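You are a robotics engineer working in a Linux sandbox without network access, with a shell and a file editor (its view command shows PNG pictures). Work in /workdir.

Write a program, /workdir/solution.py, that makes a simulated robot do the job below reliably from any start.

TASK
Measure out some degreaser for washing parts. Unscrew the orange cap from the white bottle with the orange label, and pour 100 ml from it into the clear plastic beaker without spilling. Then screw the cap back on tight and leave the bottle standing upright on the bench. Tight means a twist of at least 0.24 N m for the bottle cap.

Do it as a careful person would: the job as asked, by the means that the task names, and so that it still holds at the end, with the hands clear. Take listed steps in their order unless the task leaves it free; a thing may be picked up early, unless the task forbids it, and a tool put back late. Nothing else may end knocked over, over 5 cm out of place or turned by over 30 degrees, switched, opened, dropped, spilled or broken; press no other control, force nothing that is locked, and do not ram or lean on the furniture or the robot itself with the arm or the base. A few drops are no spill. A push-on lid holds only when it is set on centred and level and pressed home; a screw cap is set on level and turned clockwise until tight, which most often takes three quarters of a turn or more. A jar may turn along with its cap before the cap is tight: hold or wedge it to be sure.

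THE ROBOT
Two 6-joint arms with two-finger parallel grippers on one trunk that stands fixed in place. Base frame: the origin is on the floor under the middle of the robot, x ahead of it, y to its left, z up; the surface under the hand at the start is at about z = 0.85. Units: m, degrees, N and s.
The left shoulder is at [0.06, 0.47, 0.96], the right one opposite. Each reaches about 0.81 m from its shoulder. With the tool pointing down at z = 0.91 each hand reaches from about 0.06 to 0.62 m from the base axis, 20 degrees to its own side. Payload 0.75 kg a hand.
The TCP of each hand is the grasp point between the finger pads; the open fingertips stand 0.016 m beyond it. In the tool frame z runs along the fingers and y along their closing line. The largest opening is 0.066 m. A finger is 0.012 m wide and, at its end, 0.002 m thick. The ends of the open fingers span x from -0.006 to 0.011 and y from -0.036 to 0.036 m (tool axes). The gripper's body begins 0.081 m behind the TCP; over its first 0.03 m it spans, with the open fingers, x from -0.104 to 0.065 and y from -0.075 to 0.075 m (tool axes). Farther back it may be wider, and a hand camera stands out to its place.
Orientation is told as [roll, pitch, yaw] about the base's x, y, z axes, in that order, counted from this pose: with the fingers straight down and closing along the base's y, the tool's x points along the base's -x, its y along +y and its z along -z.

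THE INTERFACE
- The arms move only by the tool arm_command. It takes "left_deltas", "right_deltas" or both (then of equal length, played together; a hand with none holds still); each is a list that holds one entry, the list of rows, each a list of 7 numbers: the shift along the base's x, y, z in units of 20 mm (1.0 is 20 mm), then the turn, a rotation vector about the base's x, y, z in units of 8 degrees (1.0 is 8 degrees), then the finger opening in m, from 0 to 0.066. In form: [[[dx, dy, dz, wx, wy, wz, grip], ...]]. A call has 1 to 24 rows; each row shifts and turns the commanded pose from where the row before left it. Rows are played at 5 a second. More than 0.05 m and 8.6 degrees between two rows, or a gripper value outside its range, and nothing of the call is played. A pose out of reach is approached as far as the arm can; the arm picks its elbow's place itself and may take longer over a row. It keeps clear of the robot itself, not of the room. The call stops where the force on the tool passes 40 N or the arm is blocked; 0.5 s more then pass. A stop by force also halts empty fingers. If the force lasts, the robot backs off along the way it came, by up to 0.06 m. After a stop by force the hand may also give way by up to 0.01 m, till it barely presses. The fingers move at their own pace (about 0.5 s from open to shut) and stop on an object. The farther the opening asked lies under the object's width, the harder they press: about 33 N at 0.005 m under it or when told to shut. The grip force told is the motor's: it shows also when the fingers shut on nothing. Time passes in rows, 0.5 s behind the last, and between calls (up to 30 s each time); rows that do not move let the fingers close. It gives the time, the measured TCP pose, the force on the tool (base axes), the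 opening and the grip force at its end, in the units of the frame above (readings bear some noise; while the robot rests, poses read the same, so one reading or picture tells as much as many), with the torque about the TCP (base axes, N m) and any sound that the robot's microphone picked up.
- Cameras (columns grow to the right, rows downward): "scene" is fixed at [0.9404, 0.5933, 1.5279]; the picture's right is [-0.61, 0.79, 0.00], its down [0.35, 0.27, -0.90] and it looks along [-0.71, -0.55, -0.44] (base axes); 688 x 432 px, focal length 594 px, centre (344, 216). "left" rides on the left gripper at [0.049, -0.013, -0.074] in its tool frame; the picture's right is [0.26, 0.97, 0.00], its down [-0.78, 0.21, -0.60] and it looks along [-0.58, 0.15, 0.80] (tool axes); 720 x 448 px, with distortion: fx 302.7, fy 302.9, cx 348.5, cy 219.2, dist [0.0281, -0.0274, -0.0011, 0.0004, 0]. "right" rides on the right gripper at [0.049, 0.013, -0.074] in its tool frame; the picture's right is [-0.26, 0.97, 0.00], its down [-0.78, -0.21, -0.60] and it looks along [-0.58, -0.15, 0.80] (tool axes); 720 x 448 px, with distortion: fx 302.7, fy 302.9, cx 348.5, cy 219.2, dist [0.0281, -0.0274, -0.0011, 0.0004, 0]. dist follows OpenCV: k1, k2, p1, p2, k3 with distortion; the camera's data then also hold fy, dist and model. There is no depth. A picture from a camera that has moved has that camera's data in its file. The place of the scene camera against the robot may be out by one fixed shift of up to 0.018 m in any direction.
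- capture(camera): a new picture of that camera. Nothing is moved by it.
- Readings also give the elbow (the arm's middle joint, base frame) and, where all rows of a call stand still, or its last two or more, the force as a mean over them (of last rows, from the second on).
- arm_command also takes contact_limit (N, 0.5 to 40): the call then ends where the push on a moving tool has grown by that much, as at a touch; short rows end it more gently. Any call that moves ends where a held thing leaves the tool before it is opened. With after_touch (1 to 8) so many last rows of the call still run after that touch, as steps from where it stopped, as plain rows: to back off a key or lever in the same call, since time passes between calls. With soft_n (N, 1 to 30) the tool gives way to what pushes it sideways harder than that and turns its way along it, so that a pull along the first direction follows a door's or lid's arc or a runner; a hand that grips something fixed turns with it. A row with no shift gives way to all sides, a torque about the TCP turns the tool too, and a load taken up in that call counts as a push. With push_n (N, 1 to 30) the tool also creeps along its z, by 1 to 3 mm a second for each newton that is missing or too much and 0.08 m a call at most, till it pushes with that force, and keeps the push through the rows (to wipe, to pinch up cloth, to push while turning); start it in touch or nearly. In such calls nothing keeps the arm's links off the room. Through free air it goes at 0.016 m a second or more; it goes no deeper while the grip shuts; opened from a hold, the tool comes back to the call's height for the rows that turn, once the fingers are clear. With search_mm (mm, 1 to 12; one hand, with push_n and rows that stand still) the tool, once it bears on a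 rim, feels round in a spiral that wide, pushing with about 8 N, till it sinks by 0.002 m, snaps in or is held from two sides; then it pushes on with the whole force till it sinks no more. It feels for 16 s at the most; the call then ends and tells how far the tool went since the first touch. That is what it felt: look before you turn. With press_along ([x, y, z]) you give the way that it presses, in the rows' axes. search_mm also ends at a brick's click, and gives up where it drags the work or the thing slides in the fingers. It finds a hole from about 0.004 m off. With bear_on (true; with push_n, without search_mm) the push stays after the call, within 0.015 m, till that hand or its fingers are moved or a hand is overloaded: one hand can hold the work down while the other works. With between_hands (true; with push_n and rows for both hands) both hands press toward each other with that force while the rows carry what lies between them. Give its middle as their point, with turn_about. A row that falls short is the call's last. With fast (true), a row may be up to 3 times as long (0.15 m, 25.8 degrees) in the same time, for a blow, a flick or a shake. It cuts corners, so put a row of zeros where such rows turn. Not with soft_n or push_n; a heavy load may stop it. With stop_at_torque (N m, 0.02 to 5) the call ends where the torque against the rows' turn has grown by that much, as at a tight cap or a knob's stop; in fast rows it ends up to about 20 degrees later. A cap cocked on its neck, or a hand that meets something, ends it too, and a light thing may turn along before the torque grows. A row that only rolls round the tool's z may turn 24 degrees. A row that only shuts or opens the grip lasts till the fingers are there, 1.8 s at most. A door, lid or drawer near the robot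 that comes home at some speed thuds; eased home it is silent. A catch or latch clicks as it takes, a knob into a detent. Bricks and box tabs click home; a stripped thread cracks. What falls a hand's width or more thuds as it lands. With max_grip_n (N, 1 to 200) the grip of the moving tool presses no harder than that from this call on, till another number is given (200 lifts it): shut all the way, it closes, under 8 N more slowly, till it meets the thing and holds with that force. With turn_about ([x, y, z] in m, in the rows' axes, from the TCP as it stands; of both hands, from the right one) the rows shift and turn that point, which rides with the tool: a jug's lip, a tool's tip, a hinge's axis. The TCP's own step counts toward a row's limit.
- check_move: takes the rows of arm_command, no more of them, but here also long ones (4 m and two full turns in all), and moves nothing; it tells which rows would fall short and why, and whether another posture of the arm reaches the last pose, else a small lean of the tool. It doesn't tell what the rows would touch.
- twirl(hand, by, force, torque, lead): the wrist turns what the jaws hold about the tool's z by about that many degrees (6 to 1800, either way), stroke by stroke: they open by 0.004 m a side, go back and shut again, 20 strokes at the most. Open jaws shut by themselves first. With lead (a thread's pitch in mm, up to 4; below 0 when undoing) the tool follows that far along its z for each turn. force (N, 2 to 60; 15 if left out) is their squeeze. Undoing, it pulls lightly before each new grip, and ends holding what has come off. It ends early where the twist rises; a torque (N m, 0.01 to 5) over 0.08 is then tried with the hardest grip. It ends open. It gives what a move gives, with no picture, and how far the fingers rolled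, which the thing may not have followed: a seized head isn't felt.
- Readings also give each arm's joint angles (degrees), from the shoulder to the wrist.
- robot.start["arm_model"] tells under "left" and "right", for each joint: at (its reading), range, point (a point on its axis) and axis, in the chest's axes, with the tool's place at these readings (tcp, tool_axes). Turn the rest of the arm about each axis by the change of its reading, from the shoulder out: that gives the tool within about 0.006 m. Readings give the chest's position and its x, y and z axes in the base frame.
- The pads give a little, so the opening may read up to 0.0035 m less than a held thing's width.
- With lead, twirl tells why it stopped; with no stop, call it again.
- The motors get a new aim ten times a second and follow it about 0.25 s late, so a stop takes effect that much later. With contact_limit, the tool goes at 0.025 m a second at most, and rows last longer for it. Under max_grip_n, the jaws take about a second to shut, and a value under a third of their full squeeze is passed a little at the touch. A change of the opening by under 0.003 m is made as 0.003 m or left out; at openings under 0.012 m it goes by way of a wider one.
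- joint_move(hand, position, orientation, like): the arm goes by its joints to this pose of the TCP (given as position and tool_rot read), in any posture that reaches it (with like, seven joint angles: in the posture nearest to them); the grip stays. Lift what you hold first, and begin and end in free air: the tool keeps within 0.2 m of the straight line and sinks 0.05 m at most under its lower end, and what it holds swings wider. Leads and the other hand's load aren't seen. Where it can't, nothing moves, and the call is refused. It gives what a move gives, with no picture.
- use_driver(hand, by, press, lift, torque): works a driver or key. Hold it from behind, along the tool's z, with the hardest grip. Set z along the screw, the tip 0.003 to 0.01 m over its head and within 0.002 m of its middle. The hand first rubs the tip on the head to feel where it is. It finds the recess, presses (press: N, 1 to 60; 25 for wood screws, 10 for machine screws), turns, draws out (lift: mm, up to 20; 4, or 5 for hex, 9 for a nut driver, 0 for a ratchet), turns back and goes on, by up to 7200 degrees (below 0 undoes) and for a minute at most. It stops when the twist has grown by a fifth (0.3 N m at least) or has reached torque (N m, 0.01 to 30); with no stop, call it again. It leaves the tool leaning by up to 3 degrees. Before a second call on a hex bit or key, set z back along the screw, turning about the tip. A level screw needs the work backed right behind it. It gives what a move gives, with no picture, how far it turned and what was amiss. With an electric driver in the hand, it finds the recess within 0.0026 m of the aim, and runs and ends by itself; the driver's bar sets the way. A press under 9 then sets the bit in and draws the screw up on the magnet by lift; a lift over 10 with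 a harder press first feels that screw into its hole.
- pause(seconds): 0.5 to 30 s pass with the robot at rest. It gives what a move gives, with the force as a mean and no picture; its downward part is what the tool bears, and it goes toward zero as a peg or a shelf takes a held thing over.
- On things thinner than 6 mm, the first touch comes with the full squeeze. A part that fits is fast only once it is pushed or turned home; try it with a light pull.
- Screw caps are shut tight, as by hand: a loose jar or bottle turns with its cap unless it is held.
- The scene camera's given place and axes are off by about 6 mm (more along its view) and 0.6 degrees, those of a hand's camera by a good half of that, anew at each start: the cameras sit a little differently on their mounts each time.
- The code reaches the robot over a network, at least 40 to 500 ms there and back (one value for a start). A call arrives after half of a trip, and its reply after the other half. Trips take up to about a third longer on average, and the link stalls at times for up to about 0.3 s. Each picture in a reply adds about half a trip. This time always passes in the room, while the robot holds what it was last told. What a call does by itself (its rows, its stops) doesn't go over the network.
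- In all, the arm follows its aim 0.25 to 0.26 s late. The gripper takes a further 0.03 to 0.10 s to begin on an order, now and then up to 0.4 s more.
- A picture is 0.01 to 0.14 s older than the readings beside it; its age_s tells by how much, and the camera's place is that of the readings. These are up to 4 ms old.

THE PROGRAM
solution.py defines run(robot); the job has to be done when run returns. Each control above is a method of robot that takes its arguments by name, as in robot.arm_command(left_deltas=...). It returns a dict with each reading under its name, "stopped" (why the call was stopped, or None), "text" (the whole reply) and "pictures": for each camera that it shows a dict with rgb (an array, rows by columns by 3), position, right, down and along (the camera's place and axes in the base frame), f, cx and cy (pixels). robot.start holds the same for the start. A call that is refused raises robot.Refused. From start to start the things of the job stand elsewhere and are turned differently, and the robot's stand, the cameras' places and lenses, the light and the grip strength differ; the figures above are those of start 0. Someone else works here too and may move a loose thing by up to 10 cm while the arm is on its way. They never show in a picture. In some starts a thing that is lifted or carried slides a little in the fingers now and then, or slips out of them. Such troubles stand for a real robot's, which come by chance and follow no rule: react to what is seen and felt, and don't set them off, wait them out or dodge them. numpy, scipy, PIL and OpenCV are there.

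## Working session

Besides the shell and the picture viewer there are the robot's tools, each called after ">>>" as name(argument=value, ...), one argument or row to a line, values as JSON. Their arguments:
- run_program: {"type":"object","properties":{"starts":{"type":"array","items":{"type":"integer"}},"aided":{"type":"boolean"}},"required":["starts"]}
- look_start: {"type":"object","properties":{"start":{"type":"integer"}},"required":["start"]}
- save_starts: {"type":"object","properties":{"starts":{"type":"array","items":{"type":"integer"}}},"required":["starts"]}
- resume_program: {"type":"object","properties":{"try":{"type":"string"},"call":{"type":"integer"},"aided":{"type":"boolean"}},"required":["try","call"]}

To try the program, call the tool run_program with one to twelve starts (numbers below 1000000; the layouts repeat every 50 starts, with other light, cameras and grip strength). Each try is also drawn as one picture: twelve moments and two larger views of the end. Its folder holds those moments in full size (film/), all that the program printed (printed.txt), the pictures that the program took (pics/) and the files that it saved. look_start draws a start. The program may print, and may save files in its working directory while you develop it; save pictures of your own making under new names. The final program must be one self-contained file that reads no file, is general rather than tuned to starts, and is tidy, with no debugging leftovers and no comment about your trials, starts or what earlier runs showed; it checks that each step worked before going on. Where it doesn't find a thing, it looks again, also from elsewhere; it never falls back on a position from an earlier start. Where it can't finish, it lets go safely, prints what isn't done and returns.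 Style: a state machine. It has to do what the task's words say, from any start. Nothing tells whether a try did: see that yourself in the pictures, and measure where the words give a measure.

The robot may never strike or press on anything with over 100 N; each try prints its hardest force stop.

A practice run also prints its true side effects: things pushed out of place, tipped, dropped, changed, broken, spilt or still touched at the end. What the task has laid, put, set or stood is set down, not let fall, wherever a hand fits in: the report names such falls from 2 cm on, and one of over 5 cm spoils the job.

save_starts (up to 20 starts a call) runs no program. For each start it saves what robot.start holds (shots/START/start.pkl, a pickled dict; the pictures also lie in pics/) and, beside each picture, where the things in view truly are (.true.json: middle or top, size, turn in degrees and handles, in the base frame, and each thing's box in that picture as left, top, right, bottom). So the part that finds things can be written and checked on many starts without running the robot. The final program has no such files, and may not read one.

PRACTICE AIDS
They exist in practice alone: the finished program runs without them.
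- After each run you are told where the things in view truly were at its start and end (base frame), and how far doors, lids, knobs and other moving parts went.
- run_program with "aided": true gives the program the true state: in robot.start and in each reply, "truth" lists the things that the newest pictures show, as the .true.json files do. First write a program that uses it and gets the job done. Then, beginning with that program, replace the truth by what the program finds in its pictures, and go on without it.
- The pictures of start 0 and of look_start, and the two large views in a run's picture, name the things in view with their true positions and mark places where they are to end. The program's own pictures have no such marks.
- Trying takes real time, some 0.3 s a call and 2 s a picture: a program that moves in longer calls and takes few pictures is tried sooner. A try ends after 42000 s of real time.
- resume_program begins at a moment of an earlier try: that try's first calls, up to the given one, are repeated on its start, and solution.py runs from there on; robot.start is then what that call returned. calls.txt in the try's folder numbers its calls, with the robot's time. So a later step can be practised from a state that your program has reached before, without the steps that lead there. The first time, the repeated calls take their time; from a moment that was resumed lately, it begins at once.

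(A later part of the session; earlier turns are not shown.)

```bash
cd /workdir; cat src/f_plan.py; cat dev/hook.py; cat dev/ed.py
```

```text
# ---------------------------------------------------------------- planning

GRIP_HEIGHT, HIGHEST_GRIP = 0.090, 0.124
LEAST_GAP, SAFE_GAP, FREE_FRONT = 0.048, 0.09, 0.18  # from the bench's front edge
LEFT_REACH, LIFTING_REACH, LIFTING_ELBOW = 0.455, 0.70, 74
STREAM_THROW, HAND_GAP = 0.012, 0.026
# (tilt, height of the mouth over the rim): as low as bottle and hand allow, since a long stream scatters.
SPOUT = ((0, 0.216), (20, 0.21), (40, 0.175), (58, 0.122), (66, 0.082), (70, 0.062), (75, 0.05), (82, 0.039), (90, 0.032), (100, 0.028))
GAZE_RAY = (-0.18, 0.32, 1.0)
CAMERA = np.array([0.0486, -0.0129, -0.0741])
PARK = Pose([0.42, 0.43, 1.16], pointing(0, 80, -90))


def block(xs, ys, zs):
    return np.stack(np.meshgrid(*(np.linspace(a, b, math.ceil((b - a) / 0.02) + 1) for a, b in (xs, ys, zs))), -1).reshape(-1, 3)


HAND_SHAPE = np.vstack([finger(1, OPEN), finger(-1, OPEN), finger(1, OPEN) * [1, 0.8, 0.75], finger(-1, OPEN) * [1, 0.8, 0.75],
                        block((-0.036, 0.036), (-0.075, 0.075), (-0.111, -0.07)),
                        block((-0.104, 0.065), (-0.035, 0.035), (-0.111, -0.07)),
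                        block((-0.04, 0.04), (-0.045, 0.045), (-0.25, -0.111))])


def gap_to(beaker_at, points):
    """The least distance from some points to the beaker."""
    beside = np.linalg.norm(points[:, :2] - beaker_at[:2], axis=1) - RIM_RADIUS
    return float(np.hypot(np.maximum(beside, 0), np.maximum(points[:, 2] - BENCH - RIM, 0)).min())


def side_grip(place, azimuth, height=GRIP_HEIGHT, back=0.0):
    """The right tool's pose at a bottle that stands at 'place'. Far back it dips, as its camera looks upward."""
    return Pose([place[0], place[1], BENCH + height] - back * heading(azimuth), pointing(azimuth, 15 * (back > 0.1)))


def berth(place, beaker_at):
    """(cost, azimuth) of the best way for the right hand to hold a bottle at 'place'; None if there is none."""
    straight = bearing(place - SHOULDER["right"])
    options = []
    for azimuth in straight + np.arange(-60, 41, 4):
        poses = [side_grip(place, azimuth, *at) for at in ((GRIP_HEIGHT, 0), (0.175, 0), (0.175, 0.08))]
        gap = gap_to(beaker_at, poses[0].place(HAND_SHAPE))
        ease = min(room("right", pose) for pose in poses)
        if gap > 0.005 and ease > 4 and poses[2].at(-HAND)[0] > 0.10:
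            options.append((abs(azimuth - straight + 8) / 40 + 80 * max(0.04 - gap, 0) + max(14 - ease, 0) / 8, azimuth))
    return min(options, default=None)


def strain(tool):
    """How hard it is for the right arm to lift the bottle at some pose; over 1 it may stall."""
    angles = joints_for("right", tool)
    elbow = 0 if angles is None else angles[3]
    return max((norm((tool.p - SHOULDER["right"])[:2]) - LIFTING_REACH) / 0.027, (LIFTING_ELBOW - elbow) / 10, 0)


def stand_for(bottle_at, beaker_at, edge, to_left):
    """(place, azimuth) where both hands can work on the bottle, clear of the beaker and of the bench's edge.

    Places are as the right arm reads them; 'to_left' takes them to the left arm's.
    """
    grid = [(x, y) for x in edge + np.arange(LEAST_GAP + 0.006, FREE_FRONT, 0.01) for y in np.arange(0.04, 0.27, 0.01)]
    options = []
    for x, y in [bottle_at[:2]] + grid:
        place = np.array([x, y, BENCH])
        stretch = norm((place + to_left - SHOULDER["left"])[:2]) - LEFT_REACH
        way = berth(place, beaker_at) if -0.07 < stretch < 0.035 and x > edge + LEAST_GAP else None
        if way and norm((place - beaker_at)[:2]) > 0.12:
            distance = norm((place - bottle_at)[:2])
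            risks = np.maximum([stretch / 0.016, 1.3 * strain(side_grip(place, way[1])), (edge + SAFE_GAP - x) / 0.024], 0)
            options.append((way[0] + 5 * distance + (distance > 0) + risks @ risks, len(options), place, way[1]))
    if not options:
        raise Setback("no place is free where both hands reach the bottle")
    return min(options)[2:]


def before_cap(bottle, axes):
    """The left tool's pose from which its camera sees the cap between the open fingers."""
    return Pose(bottle.at(CAP_TOP) + axes @ [0.02, 0, -0.08], axes)


def cap_grip(start, goal):
    """The best axes of the left tool for carrying the bottle by its cap from one place to another."""
    straight = bearing(start - SHOULDER["left"])

    def merit(axes):
        poses = [Pose(place + (CAP_TOP + rise) * UP, axes) for place in (start, (start + goal) / 2, goal) for rise in (0, 0.06)]
        poses.append(before_cap(Pose(start), axes))
        return min(min(room("left", pose) for pose in poses), 18) - angle(axes[:, 2], -UP) / 20

    return max((pointing(straight + off, pitch) for off in (0, 15, 30) for pitch in range(25, 86, 5)), key=merit)


def holding(bottle, azimuth, held):
    """The right tool's pose at a standing bottle, as high on it as it is held now."""
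    return Pose(bottle.at(held.p[0]), swing(UP, bottle.axis) @ pointing(azimuth, 0))


def gazing(eye, point, ray, up):
    """The left tool's pose with its camera at 'eye', 'point' along 'ray' and upward toward 'up' (tool axes)."""
    def frame(ahead, above):
        side = unit(np.cross(ahead, above))
        return np.c_[unit(ahead), side, np.cross(unit(ahead), side)]

    axes = frame(np.subtract(point, eye), UP) @ frame(ray, up).T
    return Pose(eye - axes @ CAMERA, axes)


def tipped(rim, azimuth, tilt, held):
    """The right tool's pose with the bottle tilted to the left over the rim; farther up and back where the hand would come near it."""
    mouth = rim + np.interp(tilt, *np.transpose(SPOUT)) * UP - STREAM_THROW * heading(azimuth + 90)
    axes = pointing(azimuth, 0, -tilt)
    tool = Pose(mouth - axes @ held.at(MOUTH), axes)
    lack = np.clip(HAND_GAP - gap_to(rim, tool.place(HAND_SHAPE) + (BENCH + RIM - rim[2]) * UP), 0, 0.018)
    return tool.shifted(lack * (0.8 * UP - 0.7 * heading(azimuth)))


def pour_way(rim, held, edge):
    """The best azimuth of the right hand for pouring. The bottle's foot swings low, so it keeps to the bench's free front."""
    straight = bearing(rim - SHOULDER["right"])

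    def merit(azimuth):
        poses = [tipped(rim, azimuth, tilt, held) for tilt in (0, 50, 75, 100)]
        behind = max(0.14 - min(pose.at(-HAND)[0] for pose in poses), 0)
        beyond = max((poses[-1] @ held).p[0] - max(rim[0] - 0.03, edge + FREE_FRONT), 0)
        return min(min(room("right", pose) for pose in poses), 20) - abs(azimuth - straight + 25) / 6 - 200 * behind - 600 * beyond

    return max(straight + np.arange(-70, 11, 2), key=merit)


def lookout(point, nearest, elevation):
    """The left tool's pose for watching the beaker past the cap in its fingers."""
    straight, options = bearing(SHOULDER["left"] - point), []
    for distance in np.arange(nearest, 0.52, 0.01):
        for azimuth in straight + np.arange(-30, 31, 10):
            sight = math.cos(math.radians(elevation)) * heading(azimuth) + math.sin(math.radians(elevation)) * UP
            pose = gazing(point + distance * sight, point, GAZE_RAY, (0, 1, 0))
            ease = min(room("left", pose), room("left", pose.shifted(0.04 * UP)), 20)
            options.append((150 * distance + abs(azimuth - straight) / 10 - ease + 200 * max(0.26 - pose.p[0], 0), len(options), pose))
    return min(options)[2]


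# ======== dev hook
import pickle, time, builtins
_log=open('log.txt','w')
def say(*a): builtins.print(*a,file=_log,flush=True)
def print(*a): say('PRINT',*a); builtins.print(JOB.rig.n,*a)
np.set_printoptions(precision=4, suppress=True, linewidth=220)
TRUTH={}; PICS=[0]; HEARD=set()
_call=Rig.call
def call(self,name,**a):
    try: r=_call(self,name,**a)
    except Setback as e: say('  !! refused',e); raise
    self.n=getattr(self,'n',0)+1
    if name=='capture': PICS[0]+=1
    if 'truth' in r: TRUTH.update({t['name']:t for t in r['truth']})
    if r.get('stopped') or 'out of reach' in r['text']: say(f'  [{self.n}] !!',name,[l for l in r['text'].split('\n') if 'stop' in l or 'reach' in l])
    for l in r['text'].split('\n'):
        if any(w in l for w in('sound','heard','microph')): say(f'  [{self.n}] ~~',l)
    return r
Rig.call=call
def tr():
    return ' '.join(f"{n[-3:]}={TRUTH[n]['centre']}/{TRUTH[n]['tilt']}/{TRUTH[n]['yaw']:.0f}" for n in ('degreaser bottle','bottle cap','wash beaker') if n in TRUTH)
def st(arm): return f"{arm.side} p={arm.pose.p} aim-p={np.round((arm.aim.p-arm.pose.p)*1000)} w={arm.width} q={arm.read('joint angles')}"
def log(job,*a): say(f"[{getattr(job.rig,'n',0)} t={job.rig.readings['time_s']}]",*a)
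def lit(v):
    if isinstance(v,Pose): return f'Pose({v.p.tolist()},{v.R.tolist()})'
    if isinstance(v,np.ndarray): return f'np.array({np.round(v.astype(float),3).tolist() if v.size>100 else v.tolist()})'.replace('nan','np.nan')
    if isinstance(v,(np.floating,np.bool_,np.integer)): return repr(v.item())
    if isinstance(v,(list,tuple)): return '['+','.join(map(lit,v))+']'
    if isinstance(v,Counter): return f'Counter({dict(v)})'
    if isinstance(v,dict): return '{'+','.join(f'{k!r}:{lit(x)}' for k,x in v.items())+'}'
    return repr(v) if isinstance(v,(int,float,str,bool)) else 'None'
def save(job,tag):
    d={'job':{k:v for k,v in vars(job).items() if k not in('rig','left','right')},'n':job.rig.n,'tag':tag}
    for a in(job.left,job.right): d[a.side]={k:v for k,v in vars(a).items() if k!='rig'}
    d['readings']={k:v for k,v in job.rig.readings.items() if k.startswith(('left_','right_','time_s'))}
    open(f'state_{job.rig.n}.txt','w').write(lit(d))
    say(f'== {job.rig.n} t={job.rig.readings["time_s"]} {tag}')
def wrap(name,after=None,state=False):
    f=getattr(Job,name)
    def g(self,*a,**k):
        if state: save(self,name)
        try: r=f(self,*a,**k)
        except Setback as e:
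            if state: log(self,'SETBACK',e,st(self.left),st(self.right),tr())
            raise
        if after and after(self,r): log(self,name,after(self,r))
        return r
    g.__name__=name; setattr(Job,name,g)
RESUME=None
def job_for(robot):
    global JOB
    if RESUME: robot.start={**RESUME['readings'],**robot.start}
    j=JOB=Job(robot); j.rig.n=0
    if 'truth' in robot.start: TRUTH.update({t['name']:t for t in robot.start['truth']})
    if RESUME:
        vars(j).update(RESUME['job']); vars(j.left).update(RESUME['left']); vars(j.right).update(RESUME['right']); j.rig.n=RESUME['n']
        first=getattr(j,RESUME['tag']); real=j.survey
        def survey(): del j.survey; return first
        j.survey=survey
    return j
for _n in 'survey approach fetch straddle grasp regrip bring centre unscrew carry take_aim follow_beaker pour resume top_up put_back offer seat retake tighten let_go take_stock give_up'.split(): wrap(_n,None,True)
wrap('survey',lambda j,r:f'{j.bottle.p} {j.beaker_at} {tr()}')
wrap('hover',lambda j,r:f'err={r*1000:.1f} cap={j.bottle.at(CAP_MIDDLE)} ax={j.bottle.axis[:2]} {tr()}')
wrap('look_round',lambda j,r:f'{j.beaker_at} to_room={j.to_room} bench={j.bench:.4f} edge={j.edge:.3f} gap={j.bottle.p[0]-j.edge:.3f} {tr()}')
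wrap('note_standing',lambda j,r:f'held={j.held.p[0]*1000:.1f} b={j.bottle.p} {st(j.right)} {tr()}')
wrap('haul',lambda j,r:st(j.right))
wrap('sight_spout',lambda j,r:f'{r} sup={np.round(SUP[-1],2)} pic={PICS[0]}' if not r or j.tilt<60 else '')
wrap('sight_cap',lambda j,r:f'in tool {j.left.pose.inverse.place(r.at(CAP_TOP))*1000} {(j.left.pose.R.T@r.axis)[:2]} cam={j.left.camera_known:.2f} sup={np.round(SUP[-1],2)} {st(j.left)}')
wrap('take_cap',lambda j,r:f'{st(j.left)} gf={j.left.read("grip_force")} {tr()}')
wrap('sight_mouth',lambda j,r:f'cap {j.cap.at(CAP_TOP)*1000} {j.cap.axis[:2]} mouth in cap {(j.left.pose@j.cap).inverse.place(j.mouth.at(MOUTH))*1000} {((j.left.pose@j.cap).R.T@j.mouth.axis)[:2]} {tr()}')
wrap('gauge',lambda j,r:f'tilt {j.tilt:.1f}/{angle((j.right.pose@j.held).axis,UP):.1f} V={r:.1f} sup={np.round(SUP[-1],2)} cap={np.round(j.cap.at(CAP_TOP)*1000,1)} edge={EDGE[-1]:.4f} off={np.round(1000*(j.right.pose.p-j.over_beaker(j.tilt).p))} rim={j.rim} w={j.right.width}')
wrap('lift',lambda j,r:st(j.right))
wrap('hook',lambda j,r:f'gap={j.cap_gap()*1000:.1f} {st(j.left)}')
wrap('pull_cap',lambda j,r:f'{r} {st(j.left)}')
wrap('tighten',lambda j,r:f'turned={j.turned:.0f} idle={j.idle:.2f} {np.round(TW[-20:],2)} w={j.left.width} {tr()}')
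wrap('take_aim',lambda j,r:f'way={j.way:.0f} rim={j.rim} dry={np.round(np.nanmedian(j.dry,1)[::14],2) if np.ndim(j.dry) else 0} {tr()}')
RATIO=[0];EDGE=[0];TW=[]
SUP=[0]
_rf=refind
def refind(*a,**k):
    r=_rf(*a,**k); SUP.append(r[1]); return r
_vo=volume_of
def volume_of(tint):
    v=_vo(tint); t=tint[:,np.isfinite(tint).all(0)]
    EDGE.append((-gaussian_filter1d(np.median(t,1),4,order=1,mode="nearest")*(LEVELS>POOL_FLOOR+.003)).max())
    np.save(f'tint_{JOB.rig.n}.npy',tint.astype(np.float16)); return v
_roll=Arm.roll
def roll(self,d,*a,**k):
    r=_roll(self,d,*a,**k)
    if self.side=='left' and d==1.5: TW.append(self.twist)
    return r
Arm.roll=roll
_land=Arm.land
def land(self):
    a=st(self); _land(self); say('   land from',a[:60],'to',st(self)[:60])
Arm.land=land
def run(robot): job_for(robot).run()
def par(h):
    t=-h.p@h.axis; return f'h={t*1000:.1f} at={np.round(h.at(t)*1000,1)} lean={np.degrees(h.axis[2]):.1f} side={np.degrees(h.axis[1]):.1f}'
_fh=find_hold
def find_hold(v):
    r=_fh(v); log(JOB,'find_hold',r and (par(r),np.round([support(v,v.tool@r,[c]) for c in held_bottle(v,v.tool@r)],2)),'was',par(JOB.held),'w',JOB.right.width,JOB.girth); return r
def sub(f,pairs):
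    s=open(f).read()
    for a,b in pairs:
        assert s.count(a)==1,(f,a,s.count(a))
        s=s.replace(a,b)
    open(f,'w').write(s)
def between(f,a,b,new):
    s=open(f).read(); i=s.index(a); j=s.index(b,i); open(f,'w').write(s[:i]+new+s[j:])
```

```bash
cd /workdir; grep -n "" runs/049_start55/log.txt | awk 'NR>=55 && NR<=150' | cut -c1-260
```

```text
55:[155 t=203.9] sight_cap in tool [-0.3675 -0.0595  1.6148] [ 0.0012 -0.005 ] cam=0.89 sup=[1.   0.78] left p=[0.3517 0.1396 1.0438] aim-p=[-1.  0. 11.] w=0.0661 q=[48.9, 17.5, 0.0, 69.7, -0.8, 94.5, -165.1]
56:[156 t=206.5] take_cap left p=[0.351  0.1391 1.0437] aim-p=[-0.  1. 11.] w=0.0319 q=[49.0, 17.4, 0.0, 69.7, -0.7, 94.5, -165.0] gf=33.0 tle=[0.349, 0.136, 0.944]/0/20 cap=[0.349, 0.136, 1.034]/0/20 ker=[0.363, 0.014, 0.895]/0/126
57:[162 t=216.2] sight_mouth cap [-0.7005 -1.4175  1.9435] [ 0.0012 -0.005 ] mouth in cap [  1.0832  -0.3724 157.5612] [ 0.0094 -0.0063] tle=[0.349, 0.135, 0.944]/0/20 cap=[0.349, 0.136, 1.065]/0/-10 ker=[0.363, 0.014, 0.895]/0/126
58:[163 t=218.4] pull_cap True left p=[0.3512 0.1385 1.1144] aim-p=[-0.  1.  7.] w=0.0319 q=[49.0, 20.0, 0.0, 52.0, -0.6, 108.7, 164.5]
59:== 163 t=218.4 carry
60:[165 t=220.2] look_round [0.3788 0.0107 0.9431] to_room=[0.0028 0.0065 0.    ] bench=0.8541 edge=0.287 gap=0.060 tle=[0.349, 0.135, 0.944]/0/20 cap=[0.427, 0.428, 1.14]/9/-38 ker=[0.363, 0.014, 0.895]/0/126
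61:[171 t=227.6] lift right p=[0.3515 0.1333 0.951 ] aim-p=[-1.  0. 49.] w=0.0641 q=[77.0, 47.3, 0.0, 72.5, 72.1, -51.4, -55.7]
62:[174 t=233.0] haul right p=[0.344  0.1203 1.0857] aim-p=[ -3. -10.  43.] w=0.0641 q=[77.5, 33.4, 0.0, 70.6, 85.0, -48.5, -75.6]
63:[177 t=237.6] haul right p=[ 0.3839 -0.0042  1.0949] aim-p=[-2. -1. 10.] w=0.0641 q=[69.1, 15.9, 0.0, 101.9, 62.6, -50.2, -51.0]
64:== 177 t=237.6 take_aim
65:[187 t=252.7] find_hold ('h=81.5 at=[-0.1 -0.4  6.8] lean=-0.7 side=-0.2', array([0.88, 0.81, 1.  ])) was h=84.3 at=[0. 0. 0.] lean=0.0 side=-0.0 w 0.0641 0.0641
66:[189 t=256.4] sight_spout True sup=[0.99 0.78 0.78] pic=25
67:[192 t=261.1] sight_spout True sup=[0.99 0.79 0.75] pic=26
68:[196 t=267.4] take_aim way=26 rim=[0.3746 0.0163 0.9429] dry=[-0.72 -0.67 -0.65 -0.74 -0.73 -0.75 -0.73 -0.72 -0.72 -0.73 -0.7  -0.71 -0.67 -0.69] tle=[0.408, -0.067, 1.018]/62/23 cap=[0.26, 0.148, 0.964]/42/71 ker=[0.363, 0.014, 0.895]/0/126
69:== 196 t=267.4 pour
70:[197 t=267.4] sight_spout False sup=[1.   0.78] pic=28
71:[197 t=267.4] gauge tilt 58.0/58.0 V=0.0 sup=[1.   0.78] cap=[-0.6 -0.8  3.2] edge=0.0005 off=[-1.  2.  0.] rim=[0.3746 0.0163 0.9429] w=0.0641
72:[199 t=270.0] sight_spout False sup=[1.   0.72] pic=29
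73:[199 t=270.0] gauge tilt 61.8/61.0 V=0.0 sup=[1.   0.72] cap=[-0.4 -0.8  3. ] edge=0.0006 off=[-1.  2.  4.] rim=[0.3746 0.0163 0.9429] w=0.0641
74:[201 t=271.9] gauge tilt 65.0/64.6 V=0.0 sup=[0.98 0.81 0.62] cap=[-0.5 -0.7  2.9] edge=0.0008 off=[-1.  3.  1.] rim=[0.3757 0.0126 0.9413] w=0.0641
75:[203 t=274.1] gauge tilt 67.9/67.4 V=0.0 sup=[0.97 0.92 0.75] cap=[-0.4 -0.5  3. ] edge=0.0015 off=[ 1. -2.  0.] rim=[0.375  0.0143 0.9413] w=0.0641
76:[205 t=276.1] gauge tilt 70.4/70.0 V=0.0 sup=[0.92 0.94 0.88] cap=[-0.4 -0.4  2.9] edge=0.0008 off=[ 1. -1. -1.] rim=[0.3742 0.0148 0.9411] w=0.0641
77:[207 t=278.3] gauge tilt 72.6/72.0 V=0.0 sup=[0.93 0.97 0.91] cap=[-0.7 -0.5  2.9] edge=0.0011 off=[ 0. -0. -0.] rim=[0.3742 0.0149 0.9413] w=0.0641
78:[209 t=280.4] gauge tilt 74.5/74.3 V=0.0 sup=[0.97 0.96 0.97] cap=[-0.7 -0.5  3. ] edge=0.0009 off=[ 1. -0.  1.] rim=[0.3735 0.0156 0.9406] w=0.0641
79:[211 t=282.4] gauge tilt 76.2/76.4 V=0.0 sup=[0.96 0.93 0.74] cap=[-0.8 -0.5  3.1] edge=0.0011 off=[-2. -0.  0.] rim=[0.3756 0.016  0.9404] w=0.0637
80:[213 t=284.4] gauge tilt 77.7/77.6 V=0.0 sup=[0.87 0.88 0.72] cap=[-0.5 -0.4  3.2] edge=0.0009 off=[-2.  0. -0.] rim=[0.3754 0.0158 0.9405] w=0.0635
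81:[215 t=286.4] gauge tilt 79.0/78.9 V=0.0 sup=[0.78 0.92 0.66] cap=[-0.5 -0.4  3.2] edge=0.0027 off=[-3.  2. -1.] rim=[0.3759 0.0148 0.9405] w=0.0635
82:[217 t=288.4] gauge tilt 80.1/80.1 V=24.2 sup=[0.84 0.93 0.75] cap=[-0.2 -0.6  3.1] edge=0.0088 off=[-2.  1. -1.] rim=[0.3757 0.0155 0.9401] w=0.0635
83:[219 t=290.3] gauge tilt 80.1/80.1 V=33.7 sup=[0.83 0.95 0.72] cap=[-0.3 -0.6  3.1] edge=0.0142 off=[-2.  0. -1.] rim=[0.375  0.0163 0.9403] w=0.0635
84:[221 t=292.2] gauge tilt 80.1/80.1 V=47.3 sup=[0.83 0.93 0.72] cap=[-0.3 -0.6  3.1] edge=0.0098 off=[-2.  1. -1.] rim=[0.3752 0.0158 0.94  ] w=0.0635
85:[223 t=294.1] gauge tilt 80.1/80.1 V=46.1 sup=[0.84 0.93 0.78] cap=[-0.2 -0.5  3.1] edge=0.0100 off=[-2.  1. -2.] rim=[0.375  0.016  0.9401] w=0.0635
86:[225 t=296.2] gauge tilt 80.1/80.1 V=50.2 sup=[0.86 0.92 0.72] cap=[-0.5 -0.7  3. ] edge=0.0109 off=[-2.  1. -2.] rim=[0.3754 0.0158 0.94  ] w=0.0635
87:[227 t=298.1] gauge tilt 80.1/80.2 V=49.3 sup=[0.85 0.94 0.69] cap=[-0.5 -0.7  3. ] edge=0.0118 off=[-2.  1. -2.] rim=[0.3753 0.016  0.9399] w=0.0635
88:[229 t=299.8] gauge tilt 81.1/81.3 V=56.3 sup=[0.9  0.92 0.78] cap=[-0.5 -0.6  3. ] edge=0.0116 off=[-2.  0. -2.] rim=[0.3749 0.0163 0.9399] w=0.0635
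89:[231 t=301.8] gauge tilt 81.1/81.4 V=60.3 sup=[0.91 0.95 0.77] cap=[-0.5 -0.7  3.1] edge=0.0169 off=[-1.  0. -2.] rim=[0.3749 0.0166 0.9398] w=0.0635
90:[233 t=303.5] gauge tilt 81.1/81.4 V=59.5 sup=[0.9  0.94 0.78] cap=[-0.5 -0.6  3. ] edge=0.0155 off=[-1.  0. -2.] rim=[0.3749 0.0163 0.9398] w=0.0635
91:[235 t=305.4] gauge tilt 82.1/82.1 V=64.6 sup=[0.95 0.94 0.87] cap=[-0.7 -0.6  3.2] edge=0.0126 off=[-2.  0. -3.] rim=[0.3749 0.0166 0.9399] w=0.0635
92:[237 t=307.2] gauge tilt 82.1/82.2 V=65.8 sup=[0.95 0.95 0.94] cap=[-0.6 -0.7  3.2] edge=0.0162 off=[-2. -0. -3.] rim=[0.3746 0.0171 0.9399] w=0.0635
93:[239 t=309.2] gauge tilt 82.1/82.2 V=76.7 sup=[0.96 0.97 0.93] cap=[-0.7 -0.7  3.3] edge=0.0148 off=[-2. -0. -3.] rim=[0.3745 0.0172 0.9399] w=0.0635
94:[241 t=310.9] gauge tilt 82.1/82.2 V=83.1 sup=[0.96 0.94 0.99] cap=[-0.7 -0.6  3.2] edge=0.0136 off=[-2. -0. -3.] rim=[0.3745 0.0171 0.9399] w=0.0635
95:== 242 t=313.1 top_up
96:[244 t=315.8] gauge tilt 77.1/77.6 V=81.1 sup=[0.8  0.96 0.72] cap=[-0.6 -0.5  3.2] edge=0.0223 off=[-2. -0. -2.] rim=[0.3758 0.0154 0.9404] w=0.0635
97:[248 t=325.7] gauge tilt 77.4/78.0 V=88.1 sup=[0.81 0.91 0.69] cap=[-0.6 -0.5  3.1] edge=0.0207 off=[-2.  1. -1.] rim=[0.376  0.0149 0.9402] w=0.0635
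98:[252 t=335.6] gauge tilt 77.8/78.2 V=93.1 sup=[0.79 0.93 0.75] cap=[-0.6 -0.7  3.1] edge=0.0209 off=[-2.  1. -2.] rim=[0.3755 0.0158 0.9404] w=0.0635
99:[256 t=345.3] gauge tilt 78.1/78.7 V=99.4 sup=[0.78 0.94 0.69] cap=[-0.5 -0.7  3.1] edge=0.0205 off=[-2. -0. -3.] rim=[0.3753 0.0162 0.9403] w=0.0635
100:== 256 t=345.3 put_back
101:== 267 t=363.3 bring
102:[268 t=363.3] look_round [0.3782 0.0108 0.9431] to_room=[0.0028 0.0065 0.    ] bench=0.8541 edge=0.287 gap=0.060 tle=[0.37, 0.006, 1.09]/5/14 cap=[0.427, 0.427, 1.139]/9/-39 ker=[0.363, 0.014, 0.895]/0/126
103:[268 t=363.3] haul right p=[0.3755 0.0053 1.0783] aim-p=[-1. -0. 16.] w=0.0635 q=[70.5, 17.9, 0.0, 101.7, 63.3, -51.1, -50.7]
104:[269 t=367.8] haul right p=[0.3531 0.1322 1.0564] aim-p=[-2.  1. 18.] w=0.0635 q=[77.0, 39.4, 0.0, 68.8, 76.2, -50.9, -64.0]
105:[270 t=370.7] haul right p=[0.3513 0.1359 0.9818] aim-p=[-1. -1. 11.] w=0.0635 q=[77.1, 45.8, 0.0, 71.8, 69.1, -52.9, -51.7]
106:   land from right p=[0.3513 0.1359 0.9818] aim-p=[-1. -1. 11.] w=0.0635  to right p=[0.3507 0.1343 0.9337] aim-p=[-0.  1.  5.] w=0.0634 
107:[279 t=380.8] note_standing held=85.5 b=[0.3467 0.139  0.8482] right p=[0.3507 0.1343 0.9337] aim-p=[-0.  1.  5.] w=0.0634 q=[77.2, 51.0, 0.0, 72.5, 64.6, -55.7, -44.9] tle=[0.345, 0.134, 0.945]/3/15 cap=[0.426, 0.428, 1.14]/9/-39 ker=[0.363, 0.014, 0.895]
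108:== 279 t=380.8 bring
109:[280 t=380.8] look_round [0.3788 0.0106 0.9431] to_room=[0.0028 0.0065 0.    ] bench=0.8541 edge=0.287 gap=0.060 tle=[0.345, 0.134, 0.945]/3/15 cap=[0.426, 0.428, 1.14]/9/-39 ker=[0.363, 0.014, 0.895]/0/126
110:== 280 t=380.8 offer
111:[284 t=386.9] sight_mouth cap [-0.8823 -0.9651  2.8229] [ 0.0012 -0.005 ] mouth in cap [  4.6292  -9.0761 120.1507] [ 0.1255 -0.0979] tle=[0.345, 0.134, 0.945]/2/15 cap=[0.338, 0.149, 1.101]/9/-11 ker=[0.363, 0.014, 0.895]/0/126
112:[287 t=391.2] sight_mouth cap [-1.0988 -1.3347  2.9023] [ 0.0012 -0.005 ] mouth in cap [  0.2399   0.686  146.093 ] [-0.0009 -0.0043] tle=[0.345, 0.134, 0.945]/2/15 cap=[0.341, 0.13, 1.077]/2/-11 ker=[0.363, 0.014, 0.895]/0/126
113:== 287 t=391.2 seat
114:[290 t=394.1] sight_mouth cap [-0.9698 -1.2383  3.1112] [ 0.0012 -0.005 ] mouth in cap [ -0.2602   1.4163 160.4612] [-0.0052 -0.002 ] tle=[0.345, 0.134, 0.945]/2/15 cap=[0.342, 0.129, 1.063]/2/-12 ker=[0.363, 0.014, 0.895]/0/126
115:[301 t=412.4] hook gap=5.2 left p=[0.3433 0.1336 1.0522] aim-p=[-6. -1. 10.] w=0.0319 q=[51.1, 16.6, 0.0, 69.3, -2.7, 94.7, 167.2]
116:== 303 t=413.6 tighten
117:[324 t=445.4] sight_mouth cap [-0.9896 -1.2684  3.1399] [ 0.0012 -0.005 ] mouth in cap [  3.2438   3.0987 156.8634] [ 0.0113 -0.0301] tle=[0.344, 0.135, 0.945]/3/15 cap=[0.337, 0.129, 1.066]/3/11 ker=[0.363, 0.014, 0.895]/0/126
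118:[325 t=447.4] pull_cap True left p=[0.3382 0.1316 1.1184] aim-p=[-1. -0.  5.] w=0.0319 q=[51.7, 18.6, 0.0, 53.4, -2.5, 107.8, -170.6]
119:PRINT the cap has not taken its thread
120:[325 t=447.4] tighten turned=337 idle=0.03 [-0.    0.05  0.01  0.03  0.02  0.03  0.05  0.02  0.01  0.04  0.03] w=0.0319 tle=[0.344, 0.135, 0.945]/3/15 cap=[0.337, 0.129, 1.107]/3/11 ker=[0.363, 0.014, 0.895]/0/126
121:== 325 t=447.4 offer
122:[329 t=454.5] sight_mouth cap [-0.8011 -1.5706  2.6144] [ 0.0012 -0.005 ] mouth in cap [  8.3866  16.0741 129.6737] [ 0.1102 -0.0965] tle=[0.344, 0.135, 0.945]/3/15 cap=[0.322, 0.128, 1.094]/7/-15 ker=[0.363, 0.014, 0.895]/0/126
123:[333 t=458.9] sight_mouth cap [-1.0205 -1.0353  2.9654] [ 0.0012 -0.005 ] mouth in cap [ -0.1503  -0.9629 144.3453] [-0.     0.007] tle=[0.345, 0.135, 0.945]/3/15 cap=[0.341, 0.131, 1.079]/3/-15 ker=[0.363, 0.014, 0.895]/0/126
124:== 333 t=458.9 seat
125:[339 t=464.7] sight_mouth cap [-1.0136 -1.0438  2.7029] [ 0.0012 -0.005 ] mouth in cap [  0.3819  -1.1179 159.7398] [ 0.0039 -0.0011] tle=[0.345, 0.135, 0.945]/3/15 cap=[0.342, 0.132, 1.064]/3/-15 ker=[0.363, 0.014, 0.895]/0/126
126:[348 t=480.1] hook gap=2.8 left p=[0.3428 0.1342 1.0495] aim-p=[-5. -1.  9.] w=0.0319 q=[51.1, 16.6, 0.0, 69.9, -2.6, 94.4, 163.7]
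127:== 350 t=481.4 tighten
128:[359 t=502.3] tighten turned=324 idle=0.03 [-0.    0.05  0.01  0.03  0.02  0.03  0.05  0.02  0.01  0.04  0.03  0.33  0.33  0.35  0.39  0.44] w=0.0319 tle=[0.344, 0.135, 0.945]/3/15 cap=[0.34, 0.132, 1.035]/3/21 ker=[0.363, 0.014, 0.895]/0/126
129:== 359 t=502.3 let_go
130:[373 t=522.6] sight_cap in tool [ 1.5106 -7.9299 68.1861] [ 0.0338 -0.0347] cam=0.89 sup=[0.94 0.93] left p=[0.3386 0.1327 1.112 ] aim-p=[-1.  1.  4.] w=0.0659 q=[51.7, 18.4, 0.0, 55.0, -2.8, 106.9, -161.6]
131:PRINT Done: about 99 ml poured, cap tight, bottle standing
```

```bash
cd /workdir; head -54 runs/049_start55/log.txt | cut -c1-300; sed -n 55,125p runs/049_start55/calls.txt | cut -c1-260
```

```text
start 5
== 0 t=0.0 survey
[2 t=1.6] survey [0.397  0.1728 0.85  ] [0.3786 0.0192 0.9416] tle=[0.38, 0.169, 0.944]/0/26 cap=[0.38, 0.169, 1.033]/0/26 ker=[0.361, 0.015, 0.895]/0/126
== 2 t=1.6 approach
[8 t=12.2] hover err=16.8 cap=[0.3851 0.1654 1.0238] ax=[0. 0.] tle=[0.38, 0.169, 0.944]/0/26 cap=[0.38, 0.169, 1.033]/0/26 ker=[0.361, 0.015, 0.895]/0/126
[9 t=12.2] look_round [0.3668 0.0118 0.943 ] to_room=[0.0127 0.0071 0.    ] bench=0.8540 edge=0.293 gap=0.092 tle=[0.38, 0.169, 0.944]/0/26 cap=[0.38, 0.169, 1.033]/0/26 ker=[0.361, 0.015, 0.895]/0/126
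[13 t=18.9] hover err=8.6 cap=[0.3879 0.1725 1.0278] ax=[ 0.0753 -0.0346] tle=[0.38, 0.169, 0.944]/0/26 cap=[0.38, 0.169, 1.033]/0/26 ker=[0.361, 0.015, 0.895]/0/126
== 13 t=18.9 straddle
[14 t=18.9] look_round [0.3697 0.0188 0.9428] to_room=[0.0098 0.0001 0.    ] bench=0.8538 edge=0.284 gap=0.090 tle=[0.38, 0.169, 0.944]/0/26 cap=[0.38, 0.169, 1.033]/0/26 ker=[0.361, 0.015, 0.895]/0/126
[18 t=23.9] hover err=1.1 cap=[0.387  0.172  1.0275] ax=[ 0.0906 -0.0271] tle=[0.38, 0.169, 0.944]/0/26 cap=[0.38, 0.169, 1.033]/0/26 ker=[0.361, 0.015, 0.895]/0/126
[22 t=29.2] hover err=4.8 cap=[0.3886 0.1716 1.0321] ax=[ 0.0583 -0.0461] tle=[0.38, 0.169, 0.944]/0/26 cap=[0.38, 0.169, 1.033]/0/26 ker=[0.361, 0.015, 0.895]/0/126
[26 t=33.3] hover err=2.1 cap=[0.3899 0.1707 1.0307] ax=[ 0.0564 -0.0402] tle=[0.38, 0.169, 0.944]/0/26 cap=[0.38, 0.169, 1.033]/0/26 ker=[0.361, 0.015, 0.895]/0/126
[34 t=41.0] hover err=0.5 cap=[0.3895 0.1704 1.0308] ax=[ 0.0573 -0.0397] tle=[0.38, 0.169, 0.944]/0/26 cap=[0.38, 0.169, 1.033]/0/26 ker=[0.361, 0.015, 0.895]/0/126
== 34 t=41.0 grasp
[39 t=49.4] note_standing held=89.9 b=[0.3823 0.1766 0.8482] right p=[0.3875 0.1721 0.9381] aim-p=[-1.  1. 13.] w=0.0625 q=[73.5, 58.1, 0.0, 56.7, 66.0, -46.2, -51.9] tle=[0.38, 0.17, 0.944]/0/26 cap=[0.38, 0.17, 1.034]/0/26 ker=[0.361, 0.015, 0.895]/0/126
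== 39 t=49.4 bring
[40 t=49.4] look_round [0.3753 0.0141 0.9397] to_room=[0.0023 0.005  0.    ] bench=0.8507 edge=0.286 gap=0.096 tle=[0.38, 0.17, 0.944]/0/26 cap=[0.38, 0.17, 1.034]/0/26 ker=[0.361, 0.015, 0.895]/0/126
[49 t=64.3] lift right p=[0.3456 0.1549 0.952 ] aim-p=[-2.  1. 52.] w=0.0625 q=[77.4, 50.2, 0.0, 68.0, 69.0, -50.0, -53.5]
[52 t=69.3] haul right p=[0.3444 0.1545 1.0677] aim-p=[-3. -8. 46.] w=0.0616 q=[77.5, 40.5, 0.0, 63.2, 81.1, -46.0, -71.9]
[53 t=70.4] haul right p=[0.3528 0.1387 1.0666] aim-p=[ -0. -11.  46.] w=0.0616 q=[77.0, 39.5, 0.0, 66.0, 78.8, -49.4, -67.4]
[55 t=75.1] haul right p=[0.3551 0.1323 0.9776] aim-p=[ 2.  1. 18.] w=0.0616 q=[76.7, 45.8, 0.0, 72.5, 68.8, -53.0, -52.1]
   land from right p=[0.3551 0.1323 0.9776] aim-p=[ 2.  1. 18.] w=0.0616  to right p=[0.3554 0.1339 0.941 ] aim-p=[ 2. -1.  6.] w=0.0616 
[63 t=84.2] note_standing held=92.8 b=[0.3513 0.1385 0.8482] right p=[0.3554 0.1339 0.941 ] aim-p=[ 2. -1.  6.] w=0.0616 q=[76.7, 50.4, 0.0, 72.2, 64.8, -55.0, -46.0] tle=[0.343, 0.13, 0.946]/4/22 cap=[0.337, 0.127, 1.035]/4/22 ker=[0.361, 0.015, 0.895]/0/126
== 63 t=84.2 bring
[64 t=84.2] look_round [0.3868 0.0151 0.9198] to_room=[-0.0199  0.0053 -0.    ] bench=0.8308 edge=0.333 gap=0.018 tle=[0.343, 0.13, 0.946]/4/22 cap=[0.337, 0.127, 1.035]/4/22 ker=[0.361, 0.015, 0.895]/0/126
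[69 t=93.0] lift right p=[0.3563 0.1331 0.9566] aim-p=[ 1. -0. 51.] w=0.0616 q=[76.7, 47.8, 0.0, 71.8, 69.7, -52.7, -53.9]
[71 t=97.1] haul right p=[0.3572 0.1348 1.0767] aim-p=[ -2. -10.  46.] w=0.0616 q=[76.6, 38.3, 0.0, 65.3, 82.3, -48.7, -73.2]
[73 t=99.5] haul right p=[0.3927 0.1571 1.0702] aim-p=[ 1. -2. 22.] w=0.0616 q=[72.9, 44.8, 0.0, 56.0, 80.3, -42.5, -71.9]
[74 t=102.6] haul right p=[0.392  0.1571 0.9924] aim-p=[ 1. -3. 15.] w=0.0616 q=[72.9, 50.2, 0.0, 61.3, 69.0, -45.3, -56.0]
   land from right p=[0.392  0.1571 0.9924] aim-p=[ 1. -3. 15.] w=0.0616  to right p=[0.392  0.1559 0.9564] aim-p=[ 1. -2.  3.] w=0.0616 
[82 t=111.6] note_standing held=108.2 b=[0.3884 0.1605 0.8482] right p=[0.392  0.1559 0.9564] aim-p=[ 1. -2.  3.] w=0.0616 q=[72.8, 53.7, 0.0, 62.5, 63.9, -47.5, -50.7] tle=[0.38, 0.152, 0.961]/5/25 cap=[0.374, 0.148, 1.05]/5/25 ker=[0.361, 0.015, 0.895]/0/126
== 82 t=111.6 regrip
PRINT the bottle has slid in the fingers
[87 t=118.8] note_standing held=108.6 b=[0.3898 0.1618 0.8482] right p=[0.3916 0.1572 0.9568] aim-p=[  6.  -8. -31.] w=0.0641 q=[72.9, 54.2, 0.0, 61.9, 63.2, -48.0, -50.8] tle=[0.387, 0.157, 0.944]/1/24 cap=[0.385, 0.157, 1.034]/1/24 ker=[0.361, 0.015, 0.896]/1/126
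== 87 t=118.8 bring
[88 t=118.8] look_round [0.3762 0.0137 0.9431] to_room=[0.0028 0.0065 0.    ] bench=0.8541 edge=0.294 gap=0.096 tle=[0.387, 0.157, 0.944]/1/24 cap=[0.385, 0.157, 1.034]/1/24 ker=[0.361, 0.015, 0.896]/1/126
[97 t=131.5] lift right p=[0.3977 0.1512 0.977 ] aim-p=[-0. -2. 57.] w=0.0641 q=[72.4, 49.8, 0.0, 61.0, 77.9, -43.3, -62.2]
[100 t=136.4] haul right p=[0.3982 0.1499 1.0867] aim-p=[ -4. -11.  49.] w=0.0641 q=[72.3, 43.1, 0.0, 52.1, 94.8, -42.3, -85.1]
[101 t=138.0] haul right p=[0.3536 0.1355 1.0887] aim-p=[ -4. -11.  46.] w=0.0641 q=[76.7, 37.3, 0.0, 65.8, 80.4, -48.2, -70.3]
[103 t=142.6] haul right p=[0.3512 0.1324 0.9956] aim-p=[-0.  1. 19.] w=0.0641 q=[77.0, 43.6, 0.0, 72.7, 70.5, -52.1, -54.7]
   land from right p=[0.3512 0.1324 0.9956] aim-p=[-0.  1. 19.] w=0.0641  to right p=[0.3513 0.1347 0.957 ] aim-p=[-0. -1.  4.] w=0.0641 
[112 t=152.7] note_standing held=108.8 b=[0.347  0.1392 0.8482] right p=[0.3513 0.1347 0.957 ] aim-p=[-0. -1.  4.] w=0.0641 q=[77.1, 48.4, 0.0, 72.7, 65.9, -54.4, -48.3] tle=[0.347, 0.134, 0.945]/2/22 cap=[0.344, 0.133, 1.034]/2/22 ker=[0.363, 0.014, 0.895]/0/126
== 112 t=152.7 regrip
PRINT the bottle has slid in the fingers
[117 t=159.4] note_standing held=84.3 b=[0.3475 0.1374 0.8482] right p=[0.3523 0.1342 0.9325] aim-p=[-2. -1. -4.] w=0.0641 q=[77.0, 50.9, 0.0, 72.3, 65.5, -54.8, -46.2] tle=[0.349, 0.135, 0.944]/0/20 cap=[0.349, 0.135, 1.034]/0/20 ker=[0.363, 0.014, 0.895]/0/126
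== 117 t=159.4 bring
[120 t=161.3] look_round [0.3706 0.0071 0.936 ] to_room=[0.0028 0.0065 0.    ] bench=0.8541 edge=0.287 gap=0.060 tle=[0.349, 0.135, 0.944]/0/20 cap=[0.349, 0.135, 1.034]/0/20 ker=[0.363, 0.014, 0.895]/0/126
== 120 t=161.3 centre
[123 t=169.3] sight_cap in tool [-14.6463  -4.8109  71.9999] [-0.1375 -0.0143] cam=0.89 sup=[0.93 0.91] left p=[0.3376 0.1601 1.1112] aim-p=[-1. -1.  5.] w=0.0661 q=[48.0, 7.1, 0.0, 71.5, 0.4, 94.0, -0.2]
== 124 t=171.3 unscrew
[127 t=175.1] sight_cap in tool [ 0.6929 -3.3892 38.816 ] [ 0.0258 -0.0054] cam=0.89 sup=[1.   0.82] left p=[0.3488 0.1374 1.0815] aim-p=[ 0. -0.  5.] w=0.0661 q=[49.4, 17.7, 0.0, 62.1, -0.7, 100.9, -164.8]
[131 t=179.2] sight_cap in tool [-0.4447  0.9272 21.7   ] [-0.0122  0.0072] cam=0.89 sup=[1.   0.87] left p=[0.3523 0.1401 1.064 ] aim-p=[1. 0. 2.] w=0.0661 q=[48.4, 18.2, 0.0, 64.6, 0.1, 99.3, -165.6]
[139 t=188.2] sight_cap in tool [-0.0825  0.2496  5.985 ] [0.0067 0.0031] cam=0.89 sup=[1.   0.83] left p=[0.3513 0.1401 1.0478] aim-p=[-2.  2. 17.] w=0.0661 q=[48.7, 16.9, 0.0, 69.7, -0.3, 94.5, -165.3]
[147 t=196.1] sight_cap in tool [ 0.3388 -0.0877  0.4672] [-0.0058  0.0041] cam=0.89 sup=[0.96 0.77] left p=[0.3511 0.1401 1.0429] aim-p=[ 1. -0.  6.] w=0.0661 q=[48.6, 17.4, 0.0, 69.8, -0.1, 94.5, -165.4]
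55 75.1 s arm_command
56 76.2 s arm_command
57 77.3 s arm_command
58 78.5 s arm_command
59 79.7 s arm_command
60 80.8 s arm_command
61 82.0 s arm_command
62 83.1 s arm_command
63 84.2 s arm_command
64 84.4 s capture
65 88.5 s arm_command
66 89.7 s arm_command
67 90.8 s arm_command
68 91.9 s arm_command
69 93.0 s arm_command
70 96.2 s arm_command
71 97.1 s arm_command
72 98.4 s arm_command
73 99.5 s arm_command
74 102.6 s arm_command
75 103.7 s arm_command
76 104.8 s arm_command
77 106.0 s arm_command
78 107.1 s arm_command
79 108.2 s arm_command
80 109.3 s arm_command
81 110.4 s arm_command
82 111.6 s arm_command
83 113.1 s arm_command
84 114.6 s arm_command
85 116.1 s arm_command
86 117.2 s arm_command
87 118.8 s arm_command
88 119.0 s capture
89 122.5 s arm_command
90 123.6 s arm_command
91 124.8 s arm_command
92 125.9 s arm_command
93 127.0 s arm_command
94 128.1 s arm_command
95 129.2 s arm_command
96 130.4 s arm_command
97 131.5 s arm_command
98 134.4 s arm_command
99 135.5 s arm_command
100 136.4 s arm_command
101 138.0 s arm_command
102 140.9 s arm_command
103 142.6 s arm_command
104 143.8 s arm_command
105 144.9 s arm_command
106 146.0 s arm_command
107 147.1 s arm_command
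108 148.2 s arm_command
109 149.4 s arm_command
110 150.5 s arm_command
111 151.6 s arm_command
112 152.7 s arm_command
113 154.0 s arm_command
114 155.3 s arm_command
115 156.7 s arm_command
116 158.0 s arm_command
117 159.4 s arm_command
118 159.6 s capture
119 161.3 s pause
120 161.5 s capture
121 168.1 s joint_move
122 169.3 s pause
123 169.5 s capture
124 171.3 s arm_command
125 173.9 s arm_command
```

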